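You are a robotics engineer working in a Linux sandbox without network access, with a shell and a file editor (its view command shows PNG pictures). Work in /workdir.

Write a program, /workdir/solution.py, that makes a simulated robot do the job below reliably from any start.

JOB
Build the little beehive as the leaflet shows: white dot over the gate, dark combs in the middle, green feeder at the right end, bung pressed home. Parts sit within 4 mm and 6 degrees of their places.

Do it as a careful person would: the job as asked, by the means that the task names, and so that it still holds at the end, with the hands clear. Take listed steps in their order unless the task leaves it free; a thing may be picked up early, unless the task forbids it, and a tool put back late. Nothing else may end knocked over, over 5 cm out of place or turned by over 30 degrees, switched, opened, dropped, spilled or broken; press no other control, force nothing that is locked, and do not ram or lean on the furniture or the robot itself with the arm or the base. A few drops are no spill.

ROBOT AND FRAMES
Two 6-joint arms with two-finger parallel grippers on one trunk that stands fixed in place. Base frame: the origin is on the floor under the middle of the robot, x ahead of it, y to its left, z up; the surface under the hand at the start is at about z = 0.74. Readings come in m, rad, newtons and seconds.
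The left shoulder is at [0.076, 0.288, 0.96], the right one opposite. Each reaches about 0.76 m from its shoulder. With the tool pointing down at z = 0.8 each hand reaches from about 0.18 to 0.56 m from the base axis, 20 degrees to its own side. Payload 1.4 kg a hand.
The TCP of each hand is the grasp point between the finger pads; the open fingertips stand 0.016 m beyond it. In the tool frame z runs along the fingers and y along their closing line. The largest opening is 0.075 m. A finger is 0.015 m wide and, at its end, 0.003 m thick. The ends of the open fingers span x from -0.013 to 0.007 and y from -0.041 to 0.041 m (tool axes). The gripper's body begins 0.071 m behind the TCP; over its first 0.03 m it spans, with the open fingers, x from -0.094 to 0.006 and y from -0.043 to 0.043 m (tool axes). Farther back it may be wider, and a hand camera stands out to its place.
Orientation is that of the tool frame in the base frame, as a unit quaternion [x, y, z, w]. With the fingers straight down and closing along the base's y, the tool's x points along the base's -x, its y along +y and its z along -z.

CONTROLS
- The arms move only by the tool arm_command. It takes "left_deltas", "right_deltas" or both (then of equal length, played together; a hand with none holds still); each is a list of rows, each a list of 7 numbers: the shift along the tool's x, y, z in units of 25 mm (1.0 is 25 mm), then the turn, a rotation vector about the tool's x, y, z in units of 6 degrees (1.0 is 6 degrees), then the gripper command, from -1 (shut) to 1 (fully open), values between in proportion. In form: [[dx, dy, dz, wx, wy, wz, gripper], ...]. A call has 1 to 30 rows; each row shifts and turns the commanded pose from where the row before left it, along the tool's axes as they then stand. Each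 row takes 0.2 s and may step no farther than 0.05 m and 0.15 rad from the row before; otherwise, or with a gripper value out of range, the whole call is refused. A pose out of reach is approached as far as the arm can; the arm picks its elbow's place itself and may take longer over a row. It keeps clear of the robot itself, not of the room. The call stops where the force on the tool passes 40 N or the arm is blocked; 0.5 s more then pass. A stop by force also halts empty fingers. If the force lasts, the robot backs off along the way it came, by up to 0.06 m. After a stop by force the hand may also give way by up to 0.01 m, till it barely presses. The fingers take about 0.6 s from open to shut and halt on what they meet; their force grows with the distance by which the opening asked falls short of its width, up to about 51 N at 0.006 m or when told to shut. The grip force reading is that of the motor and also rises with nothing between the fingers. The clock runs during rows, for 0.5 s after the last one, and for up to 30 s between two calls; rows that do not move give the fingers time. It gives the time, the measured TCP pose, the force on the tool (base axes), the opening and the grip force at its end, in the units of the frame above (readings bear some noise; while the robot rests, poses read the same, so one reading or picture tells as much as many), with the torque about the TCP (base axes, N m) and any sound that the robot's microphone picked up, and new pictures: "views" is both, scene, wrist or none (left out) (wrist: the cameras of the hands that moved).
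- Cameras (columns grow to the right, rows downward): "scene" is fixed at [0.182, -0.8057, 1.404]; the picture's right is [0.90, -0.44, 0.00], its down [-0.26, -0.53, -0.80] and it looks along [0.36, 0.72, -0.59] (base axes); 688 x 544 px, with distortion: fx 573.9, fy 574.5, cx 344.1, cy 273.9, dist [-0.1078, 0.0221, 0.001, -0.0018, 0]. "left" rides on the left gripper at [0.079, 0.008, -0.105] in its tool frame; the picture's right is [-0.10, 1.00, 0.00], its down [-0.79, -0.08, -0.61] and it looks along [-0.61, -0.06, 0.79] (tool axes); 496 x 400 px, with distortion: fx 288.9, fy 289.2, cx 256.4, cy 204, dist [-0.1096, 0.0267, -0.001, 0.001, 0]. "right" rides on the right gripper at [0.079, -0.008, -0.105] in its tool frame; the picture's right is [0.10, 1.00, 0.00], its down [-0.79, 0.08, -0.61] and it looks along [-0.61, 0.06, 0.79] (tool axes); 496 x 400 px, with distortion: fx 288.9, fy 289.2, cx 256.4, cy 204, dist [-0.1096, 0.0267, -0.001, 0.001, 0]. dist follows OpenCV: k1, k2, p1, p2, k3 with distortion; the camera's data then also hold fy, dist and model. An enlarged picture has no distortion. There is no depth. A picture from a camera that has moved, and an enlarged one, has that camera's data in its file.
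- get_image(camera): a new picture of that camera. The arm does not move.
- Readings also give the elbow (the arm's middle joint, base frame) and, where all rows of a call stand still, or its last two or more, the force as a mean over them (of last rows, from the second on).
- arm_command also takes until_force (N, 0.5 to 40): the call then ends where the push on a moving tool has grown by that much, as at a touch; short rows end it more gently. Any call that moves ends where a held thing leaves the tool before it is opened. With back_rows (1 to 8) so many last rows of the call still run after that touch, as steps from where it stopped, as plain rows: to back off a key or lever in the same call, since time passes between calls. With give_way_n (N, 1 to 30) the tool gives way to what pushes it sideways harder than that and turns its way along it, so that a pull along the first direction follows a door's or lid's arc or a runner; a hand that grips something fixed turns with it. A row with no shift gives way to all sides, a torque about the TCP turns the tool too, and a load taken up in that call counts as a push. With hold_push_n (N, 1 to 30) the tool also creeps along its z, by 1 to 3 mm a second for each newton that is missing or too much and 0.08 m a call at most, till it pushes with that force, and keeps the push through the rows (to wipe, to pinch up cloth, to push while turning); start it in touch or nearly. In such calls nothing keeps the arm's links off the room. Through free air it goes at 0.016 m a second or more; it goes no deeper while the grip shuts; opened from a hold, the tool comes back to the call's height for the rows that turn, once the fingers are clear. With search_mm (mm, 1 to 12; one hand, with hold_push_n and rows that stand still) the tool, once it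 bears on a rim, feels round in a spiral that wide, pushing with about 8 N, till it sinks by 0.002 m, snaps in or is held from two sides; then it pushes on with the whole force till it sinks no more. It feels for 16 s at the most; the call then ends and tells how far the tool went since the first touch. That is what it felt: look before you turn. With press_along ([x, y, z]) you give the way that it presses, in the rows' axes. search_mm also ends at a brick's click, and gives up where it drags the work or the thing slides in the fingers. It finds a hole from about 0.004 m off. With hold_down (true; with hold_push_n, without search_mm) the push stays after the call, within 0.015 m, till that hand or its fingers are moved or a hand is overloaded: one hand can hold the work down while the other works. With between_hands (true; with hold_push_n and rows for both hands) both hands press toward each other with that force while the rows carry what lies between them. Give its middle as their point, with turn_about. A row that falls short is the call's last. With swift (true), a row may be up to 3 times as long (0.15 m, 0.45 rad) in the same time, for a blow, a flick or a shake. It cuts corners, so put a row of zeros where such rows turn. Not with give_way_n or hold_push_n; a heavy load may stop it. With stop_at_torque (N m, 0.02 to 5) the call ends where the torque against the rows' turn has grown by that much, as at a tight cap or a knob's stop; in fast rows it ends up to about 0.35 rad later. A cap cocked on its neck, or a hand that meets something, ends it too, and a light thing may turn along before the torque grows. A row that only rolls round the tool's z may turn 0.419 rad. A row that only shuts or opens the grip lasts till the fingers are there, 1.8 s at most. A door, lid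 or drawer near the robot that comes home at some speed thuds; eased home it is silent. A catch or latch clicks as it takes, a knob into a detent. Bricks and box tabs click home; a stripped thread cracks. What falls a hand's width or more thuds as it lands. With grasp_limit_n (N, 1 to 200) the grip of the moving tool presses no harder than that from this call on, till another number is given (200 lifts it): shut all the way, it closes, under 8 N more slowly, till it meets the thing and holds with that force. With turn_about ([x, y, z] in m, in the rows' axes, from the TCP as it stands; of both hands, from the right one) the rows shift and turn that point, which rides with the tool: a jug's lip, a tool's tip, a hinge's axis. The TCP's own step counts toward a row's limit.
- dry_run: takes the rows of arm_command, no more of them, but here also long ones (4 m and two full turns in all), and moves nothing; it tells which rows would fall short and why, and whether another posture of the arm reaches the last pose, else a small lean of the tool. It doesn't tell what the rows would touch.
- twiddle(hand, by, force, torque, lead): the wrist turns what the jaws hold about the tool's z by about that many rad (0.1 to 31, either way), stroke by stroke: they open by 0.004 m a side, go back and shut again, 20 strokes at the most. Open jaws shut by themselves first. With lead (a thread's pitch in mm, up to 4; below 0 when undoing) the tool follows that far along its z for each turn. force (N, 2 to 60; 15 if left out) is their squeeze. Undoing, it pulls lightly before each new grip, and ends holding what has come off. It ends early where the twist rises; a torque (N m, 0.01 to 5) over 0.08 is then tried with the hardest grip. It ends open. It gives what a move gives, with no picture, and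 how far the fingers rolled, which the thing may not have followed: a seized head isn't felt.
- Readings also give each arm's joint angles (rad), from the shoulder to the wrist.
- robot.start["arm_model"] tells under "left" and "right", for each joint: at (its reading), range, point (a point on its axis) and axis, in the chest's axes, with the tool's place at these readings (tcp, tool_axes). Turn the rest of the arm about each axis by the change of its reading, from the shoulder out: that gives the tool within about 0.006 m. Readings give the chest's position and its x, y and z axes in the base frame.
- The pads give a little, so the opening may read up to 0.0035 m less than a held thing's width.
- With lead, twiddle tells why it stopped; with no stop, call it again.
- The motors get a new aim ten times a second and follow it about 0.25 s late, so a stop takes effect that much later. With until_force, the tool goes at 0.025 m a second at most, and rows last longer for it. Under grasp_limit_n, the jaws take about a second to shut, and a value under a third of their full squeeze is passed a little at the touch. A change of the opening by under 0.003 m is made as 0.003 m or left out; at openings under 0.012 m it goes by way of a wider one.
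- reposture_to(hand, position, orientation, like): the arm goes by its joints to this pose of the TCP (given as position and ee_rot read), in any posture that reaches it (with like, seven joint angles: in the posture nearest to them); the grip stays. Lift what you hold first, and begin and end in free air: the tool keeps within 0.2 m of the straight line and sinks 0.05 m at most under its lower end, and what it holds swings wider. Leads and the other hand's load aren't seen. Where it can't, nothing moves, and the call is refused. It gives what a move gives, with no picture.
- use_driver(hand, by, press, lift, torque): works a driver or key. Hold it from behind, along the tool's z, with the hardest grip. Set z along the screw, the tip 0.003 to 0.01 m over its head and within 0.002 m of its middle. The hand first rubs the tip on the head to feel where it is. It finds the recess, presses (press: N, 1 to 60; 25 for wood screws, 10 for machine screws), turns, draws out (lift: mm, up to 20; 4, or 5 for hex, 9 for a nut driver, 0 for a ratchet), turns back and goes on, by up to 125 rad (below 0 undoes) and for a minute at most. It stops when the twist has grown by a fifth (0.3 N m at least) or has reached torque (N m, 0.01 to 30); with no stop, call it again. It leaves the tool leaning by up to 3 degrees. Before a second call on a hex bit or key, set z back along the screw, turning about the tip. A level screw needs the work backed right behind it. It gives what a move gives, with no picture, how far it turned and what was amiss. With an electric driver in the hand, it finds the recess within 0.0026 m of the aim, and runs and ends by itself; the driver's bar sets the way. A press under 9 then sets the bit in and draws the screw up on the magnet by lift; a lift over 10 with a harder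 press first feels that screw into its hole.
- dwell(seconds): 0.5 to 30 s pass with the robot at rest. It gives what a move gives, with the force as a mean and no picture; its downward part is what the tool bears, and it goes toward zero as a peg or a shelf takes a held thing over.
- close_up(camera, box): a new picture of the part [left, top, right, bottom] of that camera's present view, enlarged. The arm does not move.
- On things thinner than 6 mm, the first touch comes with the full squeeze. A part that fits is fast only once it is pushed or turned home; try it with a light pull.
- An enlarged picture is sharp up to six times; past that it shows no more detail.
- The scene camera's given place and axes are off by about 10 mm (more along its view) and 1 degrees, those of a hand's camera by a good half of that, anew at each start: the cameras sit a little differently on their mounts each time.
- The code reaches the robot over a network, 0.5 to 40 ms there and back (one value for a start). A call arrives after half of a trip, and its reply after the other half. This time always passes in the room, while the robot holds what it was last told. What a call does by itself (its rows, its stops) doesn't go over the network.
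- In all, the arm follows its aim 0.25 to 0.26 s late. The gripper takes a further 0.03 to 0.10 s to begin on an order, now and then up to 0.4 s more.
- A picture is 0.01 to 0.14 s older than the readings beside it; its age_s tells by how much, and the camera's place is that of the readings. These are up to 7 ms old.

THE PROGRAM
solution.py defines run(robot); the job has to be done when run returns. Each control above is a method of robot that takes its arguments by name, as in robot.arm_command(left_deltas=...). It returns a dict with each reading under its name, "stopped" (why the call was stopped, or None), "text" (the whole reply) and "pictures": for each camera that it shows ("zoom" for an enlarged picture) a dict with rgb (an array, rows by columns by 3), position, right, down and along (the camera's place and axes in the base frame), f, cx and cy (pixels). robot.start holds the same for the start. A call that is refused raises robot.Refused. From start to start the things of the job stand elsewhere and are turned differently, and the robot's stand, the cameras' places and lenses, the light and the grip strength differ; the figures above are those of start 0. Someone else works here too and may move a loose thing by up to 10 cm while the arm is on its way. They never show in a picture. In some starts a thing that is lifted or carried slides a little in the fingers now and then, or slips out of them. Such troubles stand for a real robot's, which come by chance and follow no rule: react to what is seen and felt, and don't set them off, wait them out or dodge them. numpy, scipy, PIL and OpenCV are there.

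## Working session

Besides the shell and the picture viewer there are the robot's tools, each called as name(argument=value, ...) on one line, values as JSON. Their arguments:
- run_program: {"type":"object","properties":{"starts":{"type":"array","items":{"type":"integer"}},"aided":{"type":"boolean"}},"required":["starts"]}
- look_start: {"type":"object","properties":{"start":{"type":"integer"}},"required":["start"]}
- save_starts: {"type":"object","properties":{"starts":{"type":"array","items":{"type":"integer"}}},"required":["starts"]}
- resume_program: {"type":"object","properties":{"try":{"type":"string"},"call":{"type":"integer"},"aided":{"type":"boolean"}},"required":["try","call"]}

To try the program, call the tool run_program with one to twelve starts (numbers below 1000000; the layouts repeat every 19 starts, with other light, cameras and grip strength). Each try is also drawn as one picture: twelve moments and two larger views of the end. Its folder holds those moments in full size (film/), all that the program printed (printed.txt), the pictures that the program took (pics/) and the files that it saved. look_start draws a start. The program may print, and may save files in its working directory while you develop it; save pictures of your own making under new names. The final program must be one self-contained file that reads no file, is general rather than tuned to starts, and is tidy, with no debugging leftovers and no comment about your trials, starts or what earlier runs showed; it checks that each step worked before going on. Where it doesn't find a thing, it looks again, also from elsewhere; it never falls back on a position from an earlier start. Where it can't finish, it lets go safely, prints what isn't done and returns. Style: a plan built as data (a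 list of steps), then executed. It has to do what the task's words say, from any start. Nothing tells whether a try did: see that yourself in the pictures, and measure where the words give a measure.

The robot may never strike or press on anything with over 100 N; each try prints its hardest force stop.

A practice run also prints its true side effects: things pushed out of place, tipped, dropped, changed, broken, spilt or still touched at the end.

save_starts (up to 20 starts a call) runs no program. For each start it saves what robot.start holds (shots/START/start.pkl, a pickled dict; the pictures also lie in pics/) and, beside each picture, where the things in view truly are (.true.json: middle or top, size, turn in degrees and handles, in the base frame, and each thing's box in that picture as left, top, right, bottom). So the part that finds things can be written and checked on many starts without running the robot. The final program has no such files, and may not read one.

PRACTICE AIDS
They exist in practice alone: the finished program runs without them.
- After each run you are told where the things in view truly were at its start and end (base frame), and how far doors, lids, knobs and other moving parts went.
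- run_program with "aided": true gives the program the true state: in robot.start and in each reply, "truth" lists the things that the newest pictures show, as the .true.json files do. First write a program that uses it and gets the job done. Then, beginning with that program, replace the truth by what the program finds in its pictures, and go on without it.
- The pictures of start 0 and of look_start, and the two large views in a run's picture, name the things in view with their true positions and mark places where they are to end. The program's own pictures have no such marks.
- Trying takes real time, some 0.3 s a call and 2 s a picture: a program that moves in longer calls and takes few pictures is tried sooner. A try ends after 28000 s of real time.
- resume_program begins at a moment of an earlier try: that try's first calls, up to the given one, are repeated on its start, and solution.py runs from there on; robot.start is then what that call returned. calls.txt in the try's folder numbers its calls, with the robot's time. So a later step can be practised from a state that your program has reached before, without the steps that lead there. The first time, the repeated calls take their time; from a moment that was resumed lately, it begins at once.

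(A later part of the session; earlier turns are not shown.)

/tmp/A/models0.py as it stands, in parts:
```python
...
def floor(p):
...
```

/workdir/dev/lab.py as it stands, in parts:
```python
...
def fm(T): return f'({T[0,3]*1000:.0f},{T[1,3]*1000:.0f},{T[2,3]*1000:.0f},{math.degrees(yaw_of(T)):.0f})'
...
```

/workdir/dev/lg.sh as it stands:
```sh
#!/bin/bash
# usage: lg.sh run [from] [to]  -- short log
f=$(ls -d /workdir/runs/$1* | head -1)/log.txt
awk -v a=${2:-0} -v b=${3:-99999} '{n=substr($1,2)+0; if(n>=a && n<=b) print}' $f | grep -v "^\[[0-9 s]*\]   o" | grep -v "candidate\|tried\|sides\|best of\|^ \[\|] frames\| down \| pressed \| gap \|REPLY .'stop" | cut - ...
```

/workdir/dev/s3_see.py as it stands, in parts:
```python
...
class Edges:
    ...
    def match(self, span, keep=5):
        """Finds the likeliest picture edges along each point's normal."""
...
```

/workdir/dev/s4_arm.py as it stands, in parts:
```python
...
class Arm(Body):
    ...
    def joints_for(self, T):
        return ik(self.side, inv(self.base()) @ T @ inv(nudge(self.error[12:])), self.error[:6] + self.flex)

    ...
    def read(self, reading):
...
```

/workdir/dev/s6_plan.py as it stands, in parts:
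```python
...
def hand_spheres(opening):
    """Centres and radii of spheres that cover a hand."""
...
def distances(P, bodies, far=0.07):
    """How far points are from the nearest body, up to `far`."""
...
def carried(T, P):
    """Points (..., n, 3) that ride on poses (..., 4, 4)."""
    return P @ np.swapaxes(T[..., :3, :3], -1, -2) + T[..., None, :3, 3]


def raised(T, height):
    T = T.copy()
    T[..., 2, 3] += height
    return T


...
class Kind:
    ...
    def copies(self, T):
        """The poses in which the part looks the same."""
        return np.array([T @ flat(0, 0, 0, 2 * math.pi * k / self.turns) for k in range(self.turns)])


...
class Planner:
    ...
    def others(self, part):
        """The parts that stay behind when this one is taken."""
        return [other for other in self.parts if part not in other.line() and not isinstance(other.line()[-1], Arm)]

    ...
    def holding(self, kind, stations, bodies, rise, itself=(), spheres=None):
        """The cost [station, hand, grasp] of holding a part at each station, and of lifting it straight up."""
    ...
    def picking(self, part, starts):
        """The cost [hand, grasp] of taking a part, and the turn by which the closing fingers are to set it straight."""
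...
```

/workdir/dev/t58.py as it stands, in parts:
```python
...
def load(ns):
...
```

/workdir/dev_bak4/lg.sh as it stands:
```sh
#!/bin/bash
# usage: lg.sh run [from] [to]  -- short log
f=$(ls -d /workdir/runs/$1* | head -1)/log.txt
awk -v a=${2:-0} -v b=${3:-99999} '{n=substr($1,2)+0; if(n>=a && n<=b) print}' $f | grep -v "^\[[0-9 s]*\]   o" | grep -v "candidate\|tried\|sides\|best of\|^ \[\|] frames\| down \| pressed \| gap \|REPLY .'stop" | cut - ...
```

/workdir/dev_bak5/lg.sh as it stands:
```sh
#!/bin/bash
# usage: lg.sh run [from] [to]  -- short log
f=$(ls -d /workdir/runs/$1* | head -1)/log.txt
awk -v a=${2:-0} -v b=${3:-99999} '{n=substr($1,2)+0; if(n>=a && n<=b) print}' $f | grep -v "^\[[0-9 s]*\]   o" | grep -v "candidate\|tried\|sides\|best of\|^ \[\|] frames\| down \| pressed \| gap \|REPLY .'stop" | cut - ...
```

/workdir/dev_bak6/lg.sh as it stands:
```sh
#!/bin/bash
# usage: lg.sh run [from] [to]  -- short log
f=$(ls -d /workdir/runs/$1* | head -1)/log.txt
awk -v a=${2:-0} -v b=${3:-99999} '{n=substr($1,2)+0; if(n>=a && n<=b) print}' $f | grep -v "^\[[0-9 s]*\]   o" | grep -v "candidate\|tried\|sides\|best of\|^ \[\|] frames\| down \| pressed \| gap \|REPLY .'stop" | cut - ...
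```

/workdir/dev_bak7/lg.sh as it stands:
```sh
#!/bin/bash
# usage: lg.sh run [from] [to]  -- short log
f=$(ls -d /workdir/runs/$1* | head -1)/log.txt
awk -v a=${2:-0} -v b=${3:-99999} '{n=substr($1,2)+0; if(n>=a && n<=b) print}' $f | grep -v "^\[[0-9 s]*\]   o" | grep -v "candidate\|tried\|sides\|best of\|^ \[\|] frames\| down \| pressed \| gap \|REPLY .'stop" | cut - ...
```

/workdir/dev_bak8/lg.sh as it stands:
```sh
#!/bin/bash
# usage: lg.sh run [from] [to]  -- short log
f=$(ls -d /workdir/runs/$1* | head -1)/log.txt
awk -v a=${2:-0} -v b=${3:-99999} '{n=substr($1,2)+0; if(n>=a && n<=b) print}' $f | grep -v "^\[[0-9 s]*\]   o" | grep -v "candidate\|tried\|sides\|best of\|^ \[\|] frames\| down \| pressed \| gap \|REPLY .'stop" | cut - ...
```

```bash
cd /workdir/dev; cat > /tmp/a1.py <<'E'
from lab import *
import sys
class R: start=None; Refused=Exception
d=pickle.load(open('/workdir/runs/039_start2113/state64.pkl','rb'))
pl=d['planner']; steps=d['steps']; gate=steps[1].part; floor=steps[0].part
print('floor',fm(floor.T),'site',fm(d['site']))
kind=gate.kind; others=pl.others(gate)
goal=floor.T@steps[1].place; goals=kind.copies(goal)
print(fm(goal))
placing=pl.holding(kind,goals,others+pl.room,kind.rise,spheres=hand_spheres(kind.width.max())[0])
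print('placing',placing.min(-1))
print('free placing',pl.holding(kind,goals,pl.room,kind.rise,spheres=hand_spheres(kind.width.max())[0]).min(-1))
for o in others: print(o.name, pl.holding(kind,goals,[o],kind.rise,spheres=hand_spheres(kind.width.max())[0]).min())
c,sk=pl.picking(gate,gate.T[None]); print('pick',c.min(-1))
c,sk=pl.picking(gate,kind.copies(gate.T)); print('pick',c.min(-1))
for h,arm in enumerate(pl.arms.values()):
    T=goals[:,None]@kind.G
    print(arm.side,np.round(arm.joints_for(T)[1].max(-1),3),np.round(arm.joints_for(raised(T,.04))[1].max(-1),3))
    goal2=d['site']@steps[1].place; T=kind.copies(goal2)[:,None]@kind.G
    print(' at site',np.round(arm.joints_for(T)[1].max(-1),3), pl.holding(kind,kind.copies(goal2),others+pl.room,kind.rise,spheres=hand_spheres(kind.width.max())[0]).min(-1))
E
PYTHONPATH=. python3 /tmp/a1.py 2>&1 | sed 's/^/ /'; grep -n "o[0-9]* " ../runs/039_start2113/log.txt | tail -5 | cut -c1-200
```

```text
 Traceback (most recent call last):
   File "/tmp/a1.py", line 1, in <module>
     from lab import *
   File "/workdir/dev/lab.py", line 2, in <module>
     from s8_job import *
   File "/workdir/dev/s8_job.py", line 1, in <module>
     from s7_cell import *  #dev
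     ^^^^^^^^^^^^^^^^^^^^^
   File "/workdir/dev/s7_cell.py", line 1, in <module>
     from s6_plan import *  #dev
     ^^^^^^^^^^^^^^^^^^^^^
   File "/workdir/dev/s6_plan.py", line 1, in <module>
     from s5_find import *  #dev
     ^^^^^^^^^^^^^^^^^^^^^
   File "/workdir/dev/s5_find.py", line 1, in <module>
     from s4_arm import *  #dev
     ^^^^^^^^^^^^^^^^^^^^
   File "/workdir/dev/s4_arm.py", line 1, in <module>
     from s3_see import *  #dev
     ^^^^^^^^^^^^^^^^^^^^
   File "/workdir/dev/s3_see.py", line 1, in <module>
     from s2_shape import *  #dev
     ^^^^^^^^^^^^^^^^^^^^^^
   File "/workdir/dev/s2_shape.py", line 1, in <module>
     from s1_kin import *  #dev
     ^^^^^^^^^^^^^^^^^^^^
   File "/workdir/dev/s1_kin.py", line 4, in <module>
     import cv2
 ModuleNotFoundError: No module named 'cv2'
59:[45 129s 124]   o19  
61:[45 129s 124] FOUND  box 2,0[19] roo 2,0 flo 2,0[25] cro 2,-0 gat 2,-0 gat 2,0 bun 2,-10 rac 1,0 com 2,0 fou 1,0 fou 1,-0 fee 2,-0 com 1,0 fou 2,0 scene [-5.1 -0.5 -6.4  0.   0.6  0.5]
64:[51 182s 207]   o20  left[ 3.5 -0.5  2.  -0.1  0.5  0.2] 
67:[56 191s 217]   o22 flo:1.0/325/0.8 
68:[64 201s 226]   o24  floo[ 1.2 -3.2  0.5  0.1  0.3  1.5] 
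```

```bash
cd /workdir/dev; ./lg.sh 039_start2111 34 175 | cut -c1-200 | head -70
```

```text
[34 101s 102] FOUND  box 4,-0[15] roo 3,-0 rac 2,-0 com 3,-0 fou 3,-0 fou 2,-0 fee 2,-0 com 2,-0 fou 1,-0 flo 2,-0[23] cro 3,-0 gat 2,-1 gat 2,-1 bun 
[34 101s 171] site [543.1  -4.2] 163.62927406771783 [ 2.1  0.3  1.6  1.3  0.9  3.8  2.1  0.7  0.5  0.5  1.3 11.9]
[34 101s 171] ROUTE floor (617,56,740,-80) l35s[ 34 -68]>(543,-4,740,164) 0.5
[42 159s 201] at grasp [ 1.4  0.4  0.4  0.  -0.3  0.3]
[53 176s 220] ROUTE gate (413,154,746,86) l25[0 0]>(563,63,758,165) 0.3
[57 185s 227] at grasp [ 0.3 -0.3 -0.  -0.1 -0.1 -0. ]
[69 202s 247] aimed [0.4] [-2.8  0.6  8.   0.4  0.4 -0.1] | err [-2.2 -0.3 -1.3] t0
[70 204s 249] dipped [ 1.1 -0.6 -4.1  0.3 -0.7  0. ] | err [-0.8 -1.  -3.4] t1
[71 205s 250] dipped [ 1.2 -0.2 -5.1  0.2 -1.1 -0. ] | err [-0.9 -0.5 -4.5] t1
[78 214s 258] left [-0.6 -0.2  8.8 -0.5 -0.2  0.3] | err [-2.1 -1.2 -0. ] t15
[78 214s 258] ROUTE gate (565,63,767,165) l25[0 0]>(564,63,759,165) 0.3
[82 218s 262] at grasp [ 0.9 -0.2  1.3 -0.2 -0.1  0. ]
[93 229s 276] aimed [0.6] [-1.4 -0.1  5.2  0.1  0.1  0.1] | err [-5.  -0.9  2. ] t13
[94 230s 278] dipped [ 2.1  0.2 -6.  -0.1 -0.9  0.2] | err [-3.7 -1.1 -0.3] t14
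[101 239s 288] left [-0.8 -0.1  9.4  0.2 -0.2  0.3] | err [-4.5 -0.9 -0.3] t15
[101 239s 288] ROUTE gate (565,63,768,165) l25[0 0]>(564,63,759,165) 0.3
[105 244s 293] at grasp [-0.1 -0.2 -0.1 -0.  -0.  -0. ]
[117 255s 307] aimed [0.4] [-2.6  0.4  7.3  0.3  0.6  0.1] | err [-4.9 -1.2  1. ] t13
[118 257s 309] dipped [ 1.4 -0.2 -6.   0.2 -0.7  0.1] | err [-4.4 -1.5 -0.2] t14
[125 266s 318] left [-0.7  0.   8.   0.1 -0.1  0.1] | err [-3.4 -0.4 -0.7] t15
[125 266s 318] ROUTE gate (565,63,767,165) l25[0 0]>(565,63,759,165) 0.3
[130 272s 323] at grasp [ 0.6  0.6  1.5 -0.1 -0.1  0.1]
[141 282s 335] aimed [0.8] [-2.   0.2  7.5  0.1 -0.1  0.2] | err [-4.5 -1.3  1.3] t14
[142 284s 337] dipped [ 1.8 -0.7 -6.9 -0.1 -1.4  0.2] | err [-4.2 -1.9 -0.1] t15
[149 292s 345] left [-0.7 -0.1  9.5  0.2 -0.1  0.3] | err [-4.4 -0.9 -0.2] t15
[149 292s 345] ROUTE gate (566,63,768,165) l25[0 0]>(565,63,759,165) 0.3
[153 297s 349] at grasp [-0.3  0.4 -0.3 -0.1 -0.   0.1]
[164 308s 365] aimed [0.8] [-2.9  0.2  7.4  0.1  0.4  0.1] | err [-4.2 -1.   2.2] t14
[165 310s 368] dipped [ 1.  -0.5 -5.8 -0.2 -0.8  0. ] | err [-3.8 -1.4 -0. ] t15
[172 318s 379] left [-0.5 -0.1  7.3 -0.3 -0.6 -0.1] | err [-3.4 -0.4 -1.4] t15
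[172 318s 379] ROUTE gate (566,63,766,165) l25[0 0]>(565,63,759,165) 0.3
```

```bash
cd /workdir/dev; PYTHONPATH=.:$PYTHONPATH python3 /tmp/a1.py 2>&1 | sed 's/^/ /'; grep -n "   o[0-9]* " ../runs/039_start2111/log.txt | awk -F'[][]' '{split($2,a," "); if (a[1]>=53 && a[1]<=102) print}' | cut -c1-200; cat sr.py; sed -n '/^def gate_shape/,/^def /p;/^def floor_shape/,/^def /p' s2_shape.py
```

```text
 floor (616,42,741,68) site (613,42,740,67)
 (680,16,759,68)
 placing [[inf inf]
  [inf inf]]
 free placing [[inf inf]
  [inf inf]]
 box 2.5716457175339364
 roof 2.5716457175339364
 leaflet 2.5716457175339364
 floor 4.9894169915205335
 crown board 2.5716457175339364
 gate block 2.5716457175339364
 bung 2.5716457175339364
 rack 2.5716457175339364
 comb 2.5716457175339364
 foundation 2.5716457175339364
 foundation 2.5716457175339364
 feeder 2.5716457175339364
 comb 2.5716457175339364
 foundation 2.5716457175339364
 pick [0.  0.5]
 pick [0.  0.5]
 left [-4.7 -4.7] [-4.9 -4.9]
  at site [-4.6 -4.6] [[inf 3.7]
  [inf 3.7]]
 right [0.1 0.1] [0.2 0.2]
  at site [0.2 0.2] [[inf 3.7]
  [inf 3.7]]
54:[53 176s 220]   o24  floo[-2.7 -0.7  0.3  0.4 -0.3  1.1] 
56:[56 183s 226]   o26  
59:[61 189s 232]   o28 gat:0.8/35/0.8 
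60:[65 198s 242]   o30 gat:0.8/36/0.8 
61:[68 200s 246]   o32 gat:0.8/37/0.8 
67:[78 214s 258]   o34  
70:[81 216s 261]   o36  
73:[86 222s 267]   o38 gat:0.7/36/0.6 gate[-1.7 -0.1  2.   0.8 -0.8  0.9] 
74:[89 224s 270]   o40 gat:0.6/37/0.7 
75:[92 227s 274]   o42 gat:0.7/39/0.7 
80:[101 239s 288]   o44  
# sheet of overlays, brightened: run "[n,..]" cols w [raw]
import sys,cv2,glob,numpy as np
sys.path.insert(0,'/workdir/dev')
from sheet import sheet
run=sys.argv[1]; idx=eval(sys.argv[2]); cols=int(sys.argv[3]); w=int(sys.argv[4]); k='r' if len(sys.argv)>5 else 'o'
run=glob.glob(f'/workdir/runs/{run}*')[0]
g=lambda im:(255*(im/255.)**0.55).astype('uint8')
sheet([(i,g(cv2.imread(f'{run}/{k}{i:03d}.jpg'))[...,::-1]) for i in idx if glob.glob(f'{run}/o{i:03d}.jpg')],'/tmp/s.png',cols,w)
def floor_shape():
    side = prism(1, (-33, 67), [(119.4, 16), (130.2, 16), (130.2, 28), (122.4, 28), (119.4, 23)], PINE)
    back = prism(0, (-90, 90), [(91.3, 16), (102, 16), (102, 28), (94.3, 28), (91.3, 23)], PINE)
    post = [block((36.2, 43.6), (-78.5, -57.5), (16, 36), PINE)]
    for s in (-1, 1):
        cheek = [(4.7, 16), (10.5, 16), (10.5, 36), (6.2, 36), (4.7, 34)]
        post.append(prism(0, (24.2, 36.2), [(-68 + s * y, z) for y, z in cheek], PINE))
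    return Shape([block((-131, 131), (-103, 103), (0, 16), PINE), back] + mirrored([side] + post, 0))


def box_shape():
def gate_shape():
    return Shape([block((-35, 35), (-4, 4), (10, 38), RED)] + mirrored([block((12, 35), (-4, 4), (0, 10), RED)], 0), 0.001)


def holder_shape():
```

```bash
cd /workdir/dev; cat >> /tmp/a1.py <<'E'
np.set_printoptions(precision=3)
arm=pl.arms['right']
for G,nm in ((goal,'now'),(goal2,'site')):
  gs=kind.copies(G); T=gs[:,None]@kind.G; m=arm.joints_for(T)[1]; m2=arm.joints_for(raised(T,.04))[1]
  for s,g in zip(*np.nonzero(m>-0.02)):
    P=carried(T[s,g],hand_spheres(kind.width.max())[0])
    print(nm,s,g,math.degrees(math.acos(-kind.G[g][2,2])),kind.G[g][:3,3],round(m[s,g],3),round(m2[s,g],3),[round(((distances(P,[b])-RADII)*COUNTS).min(),4) for b in pl.room+[floor]], arm.joints_for(T[s,g])[0])
print(LOW,HIGH)
E
PYTHONPATH=.:$PYTHONPATH python3 /tmp/a1.py 2>&1 | tail -22; python3 sr.py 039_start2111 "[28,29,32,33,34,35,36,37,38,39,42,43]" 4 400
```

```text
right [0.1 0.1] [0.2 0.2]
 at site [0.2 0.2] [[inf 3.7]
 [inf 3.7]]
now 0 5 62.00000000000002 [-0.012  0.     0.036] 0.019 0.007 [np.float64(0.0145), np.float64(0.026), np.float64(0.026), np.float64(0.0052)] [ 0.317  1.434  0.528  0.255 -0.772 -0.526]
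now 0 6 70.00000000000001 [-0.012  0.     0.036] 0.147 0.152 [np.float64(-0.0054), np.float64(0.026), np.float64(0.026), np.float64(0.0003)] [ 0.297  1.352  0.815 -0.116 -0.849 -0.418]
now 0 20 70.00000000000001 [0.    0.    0.036] 0.087 0.093 [np.float64(-0.0055), np.float64(0.026), np.float64(0.026), np.float64(-0.0117)] [ 0.313  1.406  0.704 -0.067 -0.835 -0.407]
now 0 34 70.00000000000001 [0.012 0.    0.036] 0.027 0.033 [np.float64(-0.0055), np.float64(0.026), np.float64(0.026), np.float64(-0.0154)] [ 0.328  1.481  0.552  0.003 -0.821 -0.396]
now 1 13 70.00000000000001 [-0.012  0.     0.036] 0.027 0.033 [np.float64(-0.0055), np.float64(0.026), np.float64(0.026), np.float64(-0.0154)] [ 0.328  1.481  0.552  0.003 -0.821 -0.396]
now 1 27 70.00000000000001 [0.    0.    0.036] 0.087 0.093 [np.float64(-0.0055), np.float64(0.026), np.float64(0.026), np.float64(-0.0117)] [ 0.313  1.406  0.704 -0.067 -0.835 -0.407]
now 1 40 62.00000000000002 [0.012 0.    0.036] 0.019 0.007 [np.float64(0.0145), np.float64(0.026), np.float64(0.026), np.float64(0.0052)] [ 0.317  1.434  0.528  0.255 -0.772 -0.526]
now 1 41 70.00000000000001 [0.012 0.    0.036] 0.147 0.152 [np.float64(-0.0054), np.float64(0.026), np.float64(0.026), np.float64(0.0003)] [ 0.297  1.352  0.815 -0.116 -0.849 -0.418]
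site 0 5 62.00000000000002 [-0.012  0.     0.036] 0.084 0.073 [np.float64(0.0135), np.float64(0.026), np.float64(0.026), np.float64(0.0077)] [ 0.319  1.355  0.697  0.145 -0.755 -0.504]
site 0 6 70.00000000000001 [-0.012  0.     0.036] 0.21 0.217 [np.float64(-0.0064), np.float64(0.026), np.float64(0.026), np.float64(0.0028)] [ 0.3    1.309  0.915 -0.191 -0.828 -0.399]
site 0 19 62.00000000000002 [0.    0.    0.036] 0.022 0.011 [np.float64(0.0135), np.float64(0.026), np.float64(0.026), np.float64(0.002)] [ 0.335  1.433  0.539  0.217 -0.743 -0.491]
site 0 20 70.00000000000001 [0.    0.    0.036] 0.149 0.156 [np.float64(-0.0064), np.float64(0.026), np.float64(0.026), np.float64(-0.0092)] [ 0.316  1.355  0.819 -0.149 -0.815 -0.388]
site 0 34 70.00000000000001 [0.012 0.    0.036] 0.086 0.094 [np.float64(-0.0064), np.float64(0.026), np.float64(0.026), np.float64(-0.0163)] [ 0.331  1.412  0.701 -0.096 -0.801 -0.378]
site 1 13 70.00000000000001 [-0.012  0.     0.036] 0.086 0.094 [np.float64(-0.0064), np.float64(0.026), np.float64(0.026), np.float64(-0.0163)] [ 0.331  1.412  0.701 -0.096 -0.801 -0.378]
site 1 26 62.00000000000002 [0.    0.    0.036] 0.022 0.011 [np.float64(0.0135), np.float64(0.026), np.float64(0.026), np.float64(0.002)] [ 0.335  1.433  0.539  0.217 -0.743 -0.491]
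site 1 27 70.00000000000001 [0.    0.    0.036] 0.149 0.156 [np.float64(-0.0064), np.float64(0.026), np.float64(0.026), np.float64(-0.0092)] [ 0.316  1.355  0.819 -0.149 -0.815 -0.388]
site 1 40 62.00000000000002 [0.012 0.    0.036] 0.084 0.073 [np.float64(0.0135), np.float64(0.026), np.float64(0.026), np.float64(0.0077)] [ 0.319  1.355  0.697  0.145 -0.755 -0.504]
site 1 41 70.00000000000001 [0.012 0.    0.036] 0.21 0.217 [np.float64(-0.0064), np.float64(0.026), np.float64(0.026), np.float64(0.0028)] [ 0.3    1.309  0.915 -0.191 -0.828 -0.399]
[-2.5   -1.53   0.24  -1.535 -1.535 -2.059] [2.5   2.05  3.05  1.535 1.535 2.059]
```

View /tmp/s.png

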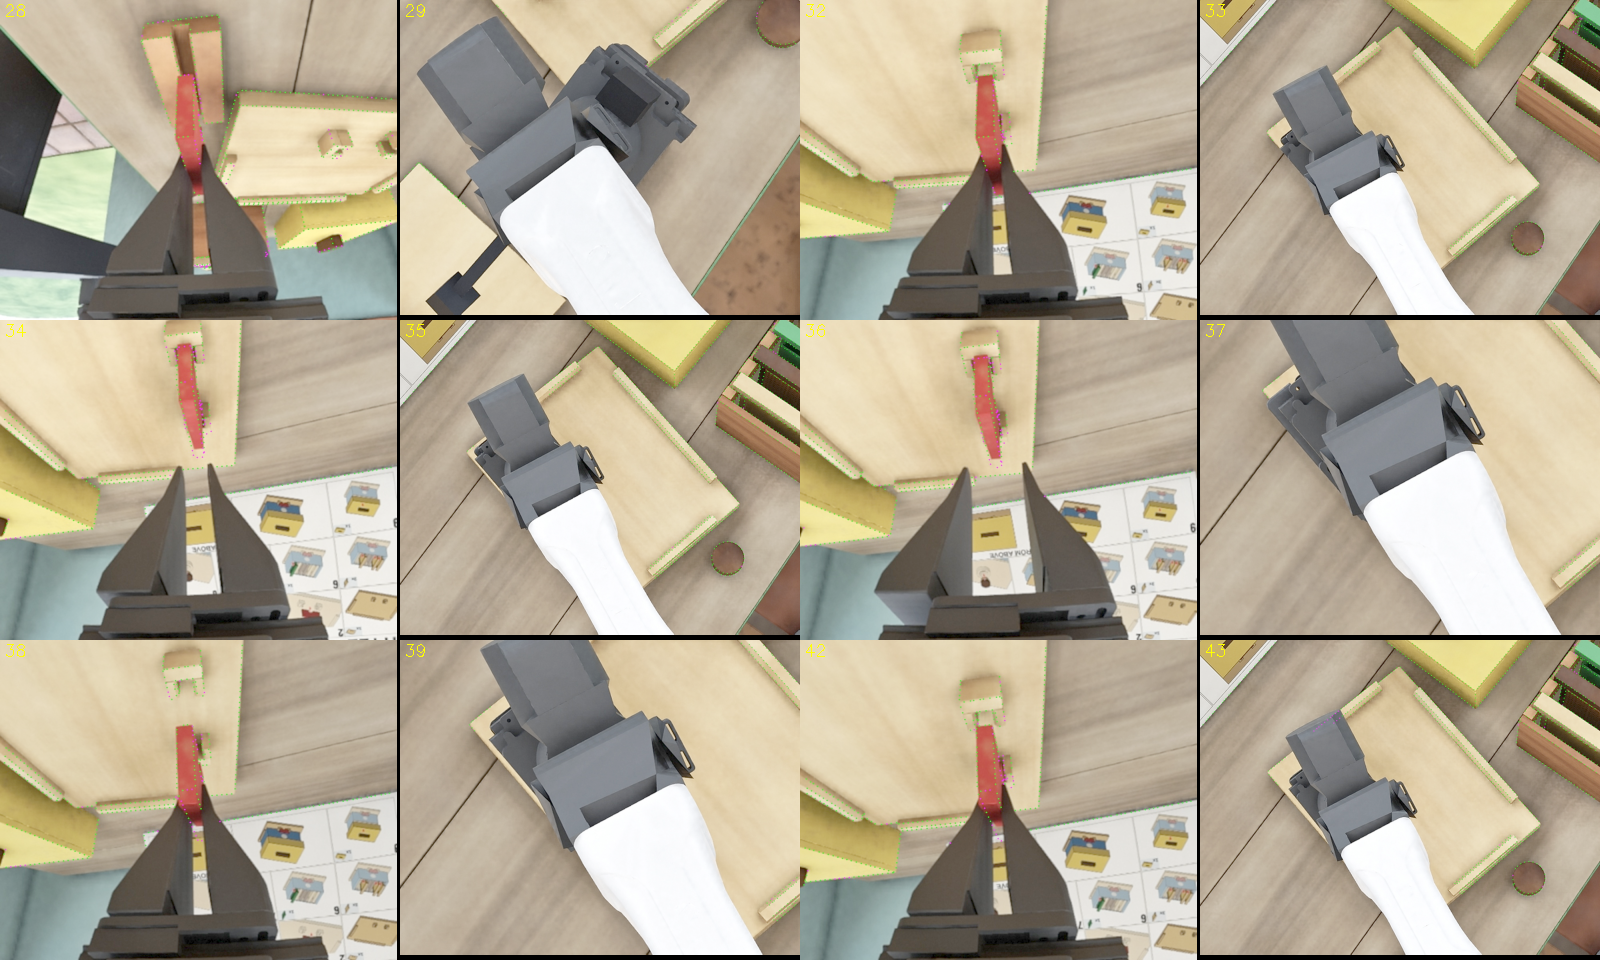

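```bash
cd /workdir/dev; cat > /tmp/a2.py <<'E'
import glob,re,collections
import numpy as np
S=collections.defaultdict(list)
for d in sorted(glob.glob('/workdir/runs/0[23]*')):
    try: L=open(d+'/log.txt',errors='ignore').read().split('\n')
    except: continue
    if int(d.split('/')[-1][:3])<27: continue
    name=None; seq=[]
    ev=[]
    for l in L:
        m=re.match(r'\[(\d+) \d+s \d+\] (\S+) ?(.*)',l)
        if not m: continue
        n,tag,rest=m.groups()
        if tag=='ROUTE': name=rest[:4]; ev.append(('R',name))
        if tag=='dipped':
            v=[float(x) for x in re.findall(r'-?\d+\.?\d*',rest.split('|')[0])]
            e=[float(x) for x in re.findall(r'-?\d+\.?\d*',rest.split('|')[1])]
            ev.append(('D',v[2],v[2]-e[2] if e else np.nan,n))
        if tag=='aimed': ev.append(('A',))
        if tag=='left': ev.append(('L',))
    name=None;k=0
    for i,e in enumerate(ev):
        if e[0]=='R': name=e[1];k=0
        if e[0]=='D' and ev[i-1][0]=='D':
            S[name].append((ev[i-1][1],e[1],round(ev[i-1][2],1),round(e[2],1),d.split('/')[-1][:3]+'_'+d.split('start')[-1]+':'+e[3]))
        elif e[0]=='D' and (i+1>=len(ev) or ev[i+1][0]!='D'):
            S[name+'1'].append((e[1],round(e[2],1)))
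for k in sorted(S):
    v=sorted(S[k],key=lambda x:x[1])
    if k.endswith('1'): 
        a=np.array(v); print(k,len(v),'est',np.percentile(a[:,0],[0,10,50,90,100]).round(1),'true',np.nanpercentile(a[:,1],[0,50,90,97,100]).round(1))
    else: print(k,len(v),' '.join(f'({a},{b}|{c},{d})' for a,b,c,d,_ in v))
E
python3 /tmp/a2.py; sed -n '/^def ik/,/^def /p' s1_kin.py; grep -n "BEND" s1_kin.py
```

```text
box 1 25 est [-12.7 -11.3  -9.3  -7.5  -7.1] true [-12.7  -8.6  -6.6  -6.6  -6.6]
bung 3 (-4.8,-12.7|-3.5,-11.5) (-0.5,-7.1|-0.5,-6.5) (1.4,-6.0|2.5,-4.5)
bung1 21 est [-13.1 -11.9  -7.9  -6.2  -5.1] true [-12.5  -7.5  -5.5  -3.1  -2.5]
comb 36 (-3.3,-15.4|-1.3,-13.3) (-0.3,-15.2|-5.8,-20.8) (-4.7,-14.4|-3.4,-13.3) (-2.0,-14.4|-0.3,-13.3) (-4.2,-13.7|-3.3,-12.4) (-3.8,-13.7|-3.3,-12.3) (-2.9,-13.0|-1.3,-11.3) (-5.0,-12.9|-4.3,-12.3) (-0.7,-12.8|0.2,-11.7) (-1.8,-12.7|-1.3,-12.3) (0.1,-12.1|2.3,-10.7) (-2.4,-12.1|-0.8,-10.8) (-2.3,-10.3|-1.4,-9.4) (2.6,-9.9|4.2,-8.8) (-4.5,-8.2|-9.3,-13.4) (0.1,-6.7|1.7,-5.3) (-1.9,-5.1|-0.3,-3.2) (-3.6,-4.5|-1.3,-2.3) (-3.2,-4.4|-2.3,-3.3) (-2.2,-4.3|-0.3,-2.3) (-3.4,-3.9|-2.4,-2.3) (-3.1,-3.8|-1.3,-1.3) (-3.4,-3.8|-2.3,-2.3) (-2.3,-2.9|-1.3,-1.3) (-0.9,-2.3|0.7,0.7) (3.1,-2.0|3.7,-1.3) (-0.5,-1.4|0.7,-0.3) (2.3,1.2|-0.3,-1.4) (2.7,2.1|-0.3,-0.3) (4.0,2.2|0.7,-0.3) (4.6,2.4|0.6,-0.3) (5.7,2.9|2.6,0.7) (4.1,3.0|-0.3,-0.3) (3.9,3.5|-0.3,-0.4) (5.0,3.8|1.7,0.6) (5.3,4.4|0.7,0.7)
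comb1 82 est [-14.7 -12.3  -8.7  -6.4  -5.1] true [-13.8  -7.8  -5.7  -4.5  -3.8]
crow1 28 est [-1.8 -1.4 -0.8  0.   0.3] true [0.  0.  0.3 1.  1. ]
feed 5 (-4.5,-16.2|-4.5,-16.4) (-3.9,-12.7|-4.0,-13.1) (-3.6,-11.7|-3.2,-12.1) (-4.5,-11.1|-4.1,-11.1) (-1.9,-7.8|-2.1,-7.1)
feed1 43 est [-15.1 -13.4  -9.6  -6.6  -5.2] true [-15.5  -9.7  -6.8  -5.   -4.7]
foun 24 (-4.5,-16.9|-3.7,-15.7) (-4.3,-16.2|-3.7,-14.7) (-4.8,-14.7|-3.8,-13.7) (-2.3,-14.6|-1.3,-13.3) (-1.5,-13.4|-0.9,-12.8) (-4.4,-13.4|-3.2,-12.2) (-3.2,-13.3|-2.4,-12.4) (-4.1,-12.8|-2.2,-11.2) (-2.5,-12.7|-2.0,-12.0) (-4.7,-12.6|-3.4,-11.4) (-3.4,-12.5|-2.3,-11.4) (-4.8,-12.5|-5.3,-12.3) (-4.1,-12.5|-2.2,-11.2) (-3.5,-12.4|-2.3,-11.3) (-1.8,-12.3|-0.1,-10.2) (-3.8,-12.0|-3.5,-11.5) (-3.1,-11.8|-2.3,-10.3) (-4.2,-11.6|-3.9,-10.9) (-1.9,-11.5|-1.5,-11.5) (-3.4,-11.1|-2.2,-10.2) (-3.2,-9.8|-3.2,-10.2) (-2.2,-2.7|-0.2,-0.1) (-1.2,-1.7|-0.2,-0.2) (1.0,0.5|1.6,1.7)
foun1 123 est [-15.2 -12.7  -9.1  -6.6  -5.2] true [-15.9  -8.3  -5.7  -4.8  -3.6]
gate 10 (-2.7,-15.5|-1.2,-14.1) (-3.2,-15.5|-1.2,-13.2) (-3.3,-15.2|-1.2,-13.2) (-4.0,-14.9|-1.3,-12.2) (-2.4,-12.4|-1.2,-11.2) (-2.9,-10.9|-1.2,-9.2) (-4.6,-10.9|-2.9,-8.9) (-3.9,-7.5|-1.8,-4.8) (-4.1,-5.1|-0.7,-0.6) (-1.2,-2.8|0.2,-0.8)
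gate1 27 est [-10.5  -8.6  -6.9  -5.9  -5.6] true [-8.2 -5.9 -4.8 -3.9 -3.3]
roof 6 (-3.2,-15.3|-2.9,-15.0) (-4.0,-14.4|-2.9,-12.9) (-2.3,-11.4|0.0,-8.9) (-4.9,-10.6|-0.9,-6.9) (-4.6,-7.7|-3.0,-5.9) (13.0,12.3|16.1,15.2)
roof1 56 est [-14.8 -13.   -3.    0.1   2.2] true [-14.9   0.    2.    2.1   3.1]
def ik(hand, T, offset=0.0):
    """Joint readings for tool poses (..., 4, 4), and their least margin to a limit in rad."""
    R = T[..., :3, :3]
    w = T[..., :3, 3] - R @ TCP - shoulder(hand)
    q0 = np.arctan2(w[..., 1], w[..., 0])
    c, s = np.cos(q0)[..., None], np.sin(q0)[..., None]
    out, across, up = c * R[..., 0, :] + s * R[..., 1, :], c * R[..., 1, :] - s * R[..., 0, :], R[..., 2, :]
    pitch = np.arctan2(out[..., 2], up[..., 2]) % (2 * math.pi)
    q4 = -np.arcsin(np.clip(across[..., 2], -1, 1))
    q5 = np.arctan2(across[..., 0], across[..., 1])
    r = np.hypot(w[..., 0], w[..., 1]) - HIP - WRIST * np.sin(pitch)
    z = w[..., 2] - WRIST * np.cos(pitch)
    cosine = (r * r + z * z - UPPER ** 2 - FORE ** 2) / (2 * UPPER * FORE)
    bend = np.arccos(np.clip(cosine, -1, 1))
    q1 = np.arctan2(r, z) - np.arctan2(FORE * np.sin(bend), UPPER + FORE * np.cos(bend))
    q = np.stack([q0, q1, bend + BEND, pitch - q1 - bend - BEND, q4, q5], -1) - offset
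    margin = np.minimum(q - LOW, HIGH - q)
    reserve = UPPER + FORE - np.hypot(r, z) - 0.003  # an arm that is nearly straight cannot be steered
    margin[..., 2] = np.minimum(HIGH[2] - q[..., 2], np.minimum(8 * reserve, 30 * reserve))
    return q, margin.min(-1)


def tool_axes(heading, lean=0.0, side=0.0):
100:UPPER, FORE, BEND, WRIST, HIP = 0.264, 0.2523, 0.24, 0.0744, 0.02
124:    for length, a in ((UPPER, q[..., 1:2]), (FORE, q[..., 1:2] + q[..., 2:3] - BEND), (WRIST, q[..., 1:4].sum(-1)[..., None])):
159:    q = np.stack([q0, q1, bend + BEND, pitch - q1 - bend - BEND, q4, q5], -1) - offset
```

```bash
cd /workdir/dev; awk '{n=substr($1,2)+0; if(n>=649) print}' ../runs/039_start2111/log.txt | cut -c1-170 | head -70; ./lg.sh 039_start2110 378 457 | cut -c1-140
```

```text
[649 1064s 1482]   o258  
[649 1064s 1482] ROUTE roof (619,-285,739,86) r54[30  0]~40>(544,-22,856,165) 11.5
[653 1074s 1492]   o260  
[655 1079s 1495] at grasp [-0.1 -0.  -0.8 -0.   0.3  0. ]
[656 1080s 1498] gap 0.0218
[659 1082s 1501]   o262 roo:0.8/206/0.8 cro:0.4/38/0.2 roof[17.2  1.2 -5.3  0.8 -1.5 -0.3] 
[662 1085s 1505]   o264 roo:1.0/246/0.9 cro:0.5/32/0.2 
[662 1085s 1505] ROUTE roof (624,-296,809,124) >(544,-22,856,165) 0.8
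[666 1100s 1526]   o266 box:0.0/26/0.1 roo:0.8/256/0.7 gat:0.3/28/0.4 righ[-2.5 -0.2 -1.4 -0.1 -0.5  0.4] BAD box gate
[666 1100s 1527]   o268 roo:0.8/256/0.8 righ[-2.5 -0.2 -1.4 -0.1 -0.5  0.4] 
[666 1100s 1527]   o270 box:0.3/67/0.2 roo:0.9/255/0.8 floo[ 3.3 -2.1  0.1 -0.   0.  -0.4] BAD box
[666 1100s 1528]   o272 roo:0.9/255/0.8 floo[ 3.3 -2.1  0.1 -0.   0.  -0.4] 
[666 1100s 1528]   o274 box:0.3/65/0.2 roo:0.8/255/0.7 box[-0.5 -0.6  2.7  0.3  0.2  0.4] BAD box
[666 1100s 1529]   o276 roo:0.9/255/0.8 box[-7.   0.4  0.3 -0.2  3.1  0. ] 
[666 1100s 1529] MISHAP the box is not where it was
[667 1100s 1533]   o278 roo:0.6/55/0.6 
[667 1100s 1534] candidate box (541,-19,758,165) 0.44 0.05
[668 1100s 1538] best of box [4.1 5.2 4.2 3.7 3.5 3.8 4.7 3.9] 59 [-0.8  1.5  0.2  3.5  0.3 -0.4]
[668 1100s 1538] tried box (541,-20,758,164) 0.56 0.52
[668 1100s 1538]   o279 box:0.5/56/0.4 
[668 1100s 1538] sides box [0. 0.] 0.0
[671 1115s 1552]   o280 roo:0.7/69/0.6 cro:0.6/59/0.4 box[ 0.1 -0.9  1.5 -1.7  0.2 -0.2] 
[671 1115s 1552] sides box [14.3  0. ] 14.346746698418702
[671 1115s 1552] ROUTE roof (545,-22,939,165) >(541,-16,858,164) 1.0
[674 1119s 1561]   o281 roo:0.9/191/0.9 
[677 1123s 1566]   o283 roo:0.9/195/0.8 
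[677 1123s 1566] aimed [0.8] [-0.7 -1.7  8.1 -0.2 -0.  -0.1] | err [-0.5  2.3 -3.1] t1
[678 1125s 1569] dipped [ 0.5 -0.2 -7.1  1.1 -0.9 -0.1] | err [-0.8  2.  -4.3] t3
[681 1127s 1573]   o285 roo:0.9/200/0.9 
[689 1142s 1599] aimed [4.7] [-5.3 -1.  14.3 -0.5  2.  -0.8] | err [-2.1  2.  -3.9] t1
[691 1142s 1601]   o287 roo:0.9/195/0.9 roof[ 3.9  0.3 -0.3  0.2 -2.5  0.3] 
[699 1156s 1626] aimed [3.5] [-4.3 -0.9 14.4 -0.5  1.  -0.5] | err [-1.9  2.1 -3.8] t2
[701 1156s 1628]   o289 roo:0.9/192/0.9 roof[ 2.7  0.6 -0.2  0.3 -1.5 -0.1] 
[709 1170s 1650] aimed [4.] [-4.7 -1.3 14.9 -0.6  1.6 -0.4] | err [-2.8  1.5 -3.3] t1
[709 1170s 1650] MISHAP the roof cannot be brought over its place
[711 1175s 1655] ROUTE roof (539,-13,935,164) =(350,-60,920,-100)l45[-39   0]>(541,-16,858,-16) 10.3
[717 1200s 1685]   o291 roo:0.9/216/0.9 cro:0.4/60/0.3 bun:0.3/22/0.4 roof[ 2.5 -0.7 -0.2 -0.5 -1.9  0. ] BAD bung
[717 1200s 1685]   o293 roo:0.9/215/0.9 cro:0.4/60/0.2 roof[ 2.5 -0.7 -0.2 -0.5 -1.9  0. ] 
[721 1214s 1698]   o295 roo:1.0/176/1.0 cro:0.5/45/0.4 bun:0.3/20/0.4 BAD bung
[721 1214s 1699]   o297 roo:1.0/176/1.0 cro:0.5/46/0.4 
[722 1217s 1702] at grasp [ 0.   1.4 -0.2  0.1 -0.1  0.1]
[723 1218s 1703] gap 0.0218
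[731 1233s 1719]   o299 roo:1.0/177/1.0 cro:0.5/49/0.4 bun:0.3/22/0.4 left[-3.1  0.3 -0.4 -0.1 -0.2  0. ] BAD bung
[731 1233s 1719]   o301 roo:1.0/177/1.0 cro:0.5/49/0.4 left[-3.1 -0.1 -0.5 -0.1 -0.2  0.1] 
[734 1246s 1741]   o303 roo:0.9/174/0.8 left[-1.7 -1.4 -1.3  0.1 -0.4 -0.1] 
[738 1252s 1749]   o305 roo:0.9/178/0.9 left[-2.1 -0.  -0.8 -0.  -0.4 -0.1] 
[744 1263s 1760] aimed [0.6] [ 0.5  0.2  6.3 -0.4 -0.2  0.3] | err [-1.5 -0.4 -2.8] t2
[746 1263s 1762]   o307 roo:0.9/180/0.9 
[746 1263s 1762] aimed [0.9] [-0.2 -0.8  6.6 -0.4 -0.2  0.1] | err [-0.8  0.6 -2.6] t2
[747 1265s 1765] dipped [-2.6 -0.5 -9.6  0.   1.3  0.1] | err [-0.6  0.8 -3.7] t2
[749 1265s 1767]   o309 roo:0.9/180/0.9 
[749 1265s 1767] best of box [2.] 0 [ 0. -0. -0.  0.  0.  0.]
[749 1265s 1769] best of box [2.4 3.3 3.3 2.2 2.1 1.3 2.4] 5 [22.4 -0.1 -0.1 -1.2  2.5  1.5]
[754 1277s 1784] aimed [1.] [ 0.9 -1.2  6.6  0.2  0.4 -0.1] | err [-1.   0.5 -1.5] t2
[756 1277s 1786]   o311 roo:0.9/178/0.9 
[762 1288s 1801] aimed [0.9] [ 1.9 -1.2  6.7  0.2  0.3  0.1] | err [-1.2  1.7 -1.4] t2
[763 1290s 1804] dipped [ 1.6 -0.1 -2.1  0.4  0.8  0.4] | err [-0.1  0.2 -4.2] t1
[768 1295s 1810]   o313  left[ 2.1  1.3 -1.3 -0.1  0.6  0. ] roof[-2.2  0.7 -0.6  1.1  0.5  0.1] 
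[768 1295s 1810] left [ 1.8 -0.9 -0.   1.   0.5  0.4] | err [-0.9  0.8 -0.1] t0
[770 1308s 1820] END ['gate']
[770 1308s 1820] robot calls took 1600
[378 769s 1004] ROUTE roof (590,-341,739,101) r54[0 0]>(532,-37,856,162) 8.9
[384 784s 1021] at grasp [-0.3 -0.   1.5  0.2 -0.3  0. ]
[398 813s 1075] aimed [0.4] [-1.  -1.3  7.5 -0.2  0.6 -0.2] | err [ 0.6  0.4 -1.5] t1
[399 814s 1078] dipped [  0.7   1.4 -13.1   1.6  -0.7  -0.3] | err [ 0.6  0.4 -2.2] t2
[403 819s 1087] aimed [0.8] [-0.6 -1.7  6.5  0.3 -0.1 -0.2] | err [ 0.4 -1.  -0.6] t0
[412 831s 1109] aimed [0.9] [-1.4 -1.8  6.8  0.4 -0.1 -0.2] | err [ 0.8  0.1 -1.2] t0
[413 833s 1112] dipped [-1.3 -0.9 -0.4  1.1 -0.3 -0.2] | err [ 1.  -0.2 -1.5] t1
[418 838s 1121] left [-1.2 -1.8  0.6 -0.1 -0.1 -0.1] | err [ 0.7 -0.3  0.6] t0
[418 838s 1121] ROUTE roof (534,-35,857,162) l54[16  0]>(533,-37,856,162) 1.6
[426 868s 1148] at grasp [-0.2 -0.8 -0.2 -0.  -0.1  0.2]
[436 881s 1174] aimed [0.8] [-0.3 -0.4  9.1 -0.1  0.1  0. ] | err [ 0.2 -0.3 -0. ] t0
[437 883s 1177] dipped [ 2.1 -1.7 -7.2 -0.7 -1.5  0. ] | err [ 0.3 -0.1 -0.3] t1
[448 900s 1202] aimed [0.5] [-1.4  0.4  5.9  0.3 -0.   0.3] | err [1.1 0.2 0.8] t0
[449 902s 1205] dipped [-0.3  0.1 -0.2  0.  -0.5  0.3] | err [ 0.5  0.2 -0.2] t0
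[454 907s 1213] left [ 0.2  1.3  1.   0.2 -0.2  0.2] | err [0.4 0.3 0.9] t0
[457 924s 1228] END []
[457 924s 1228] robot calls took 1062
```

```bash
cd /workdir/dev; python3 sr.py 039_start2111 "[258,259,266,267,271,275,279,280,281,282,285,286]" 4 400
```

```text
(no output)
```

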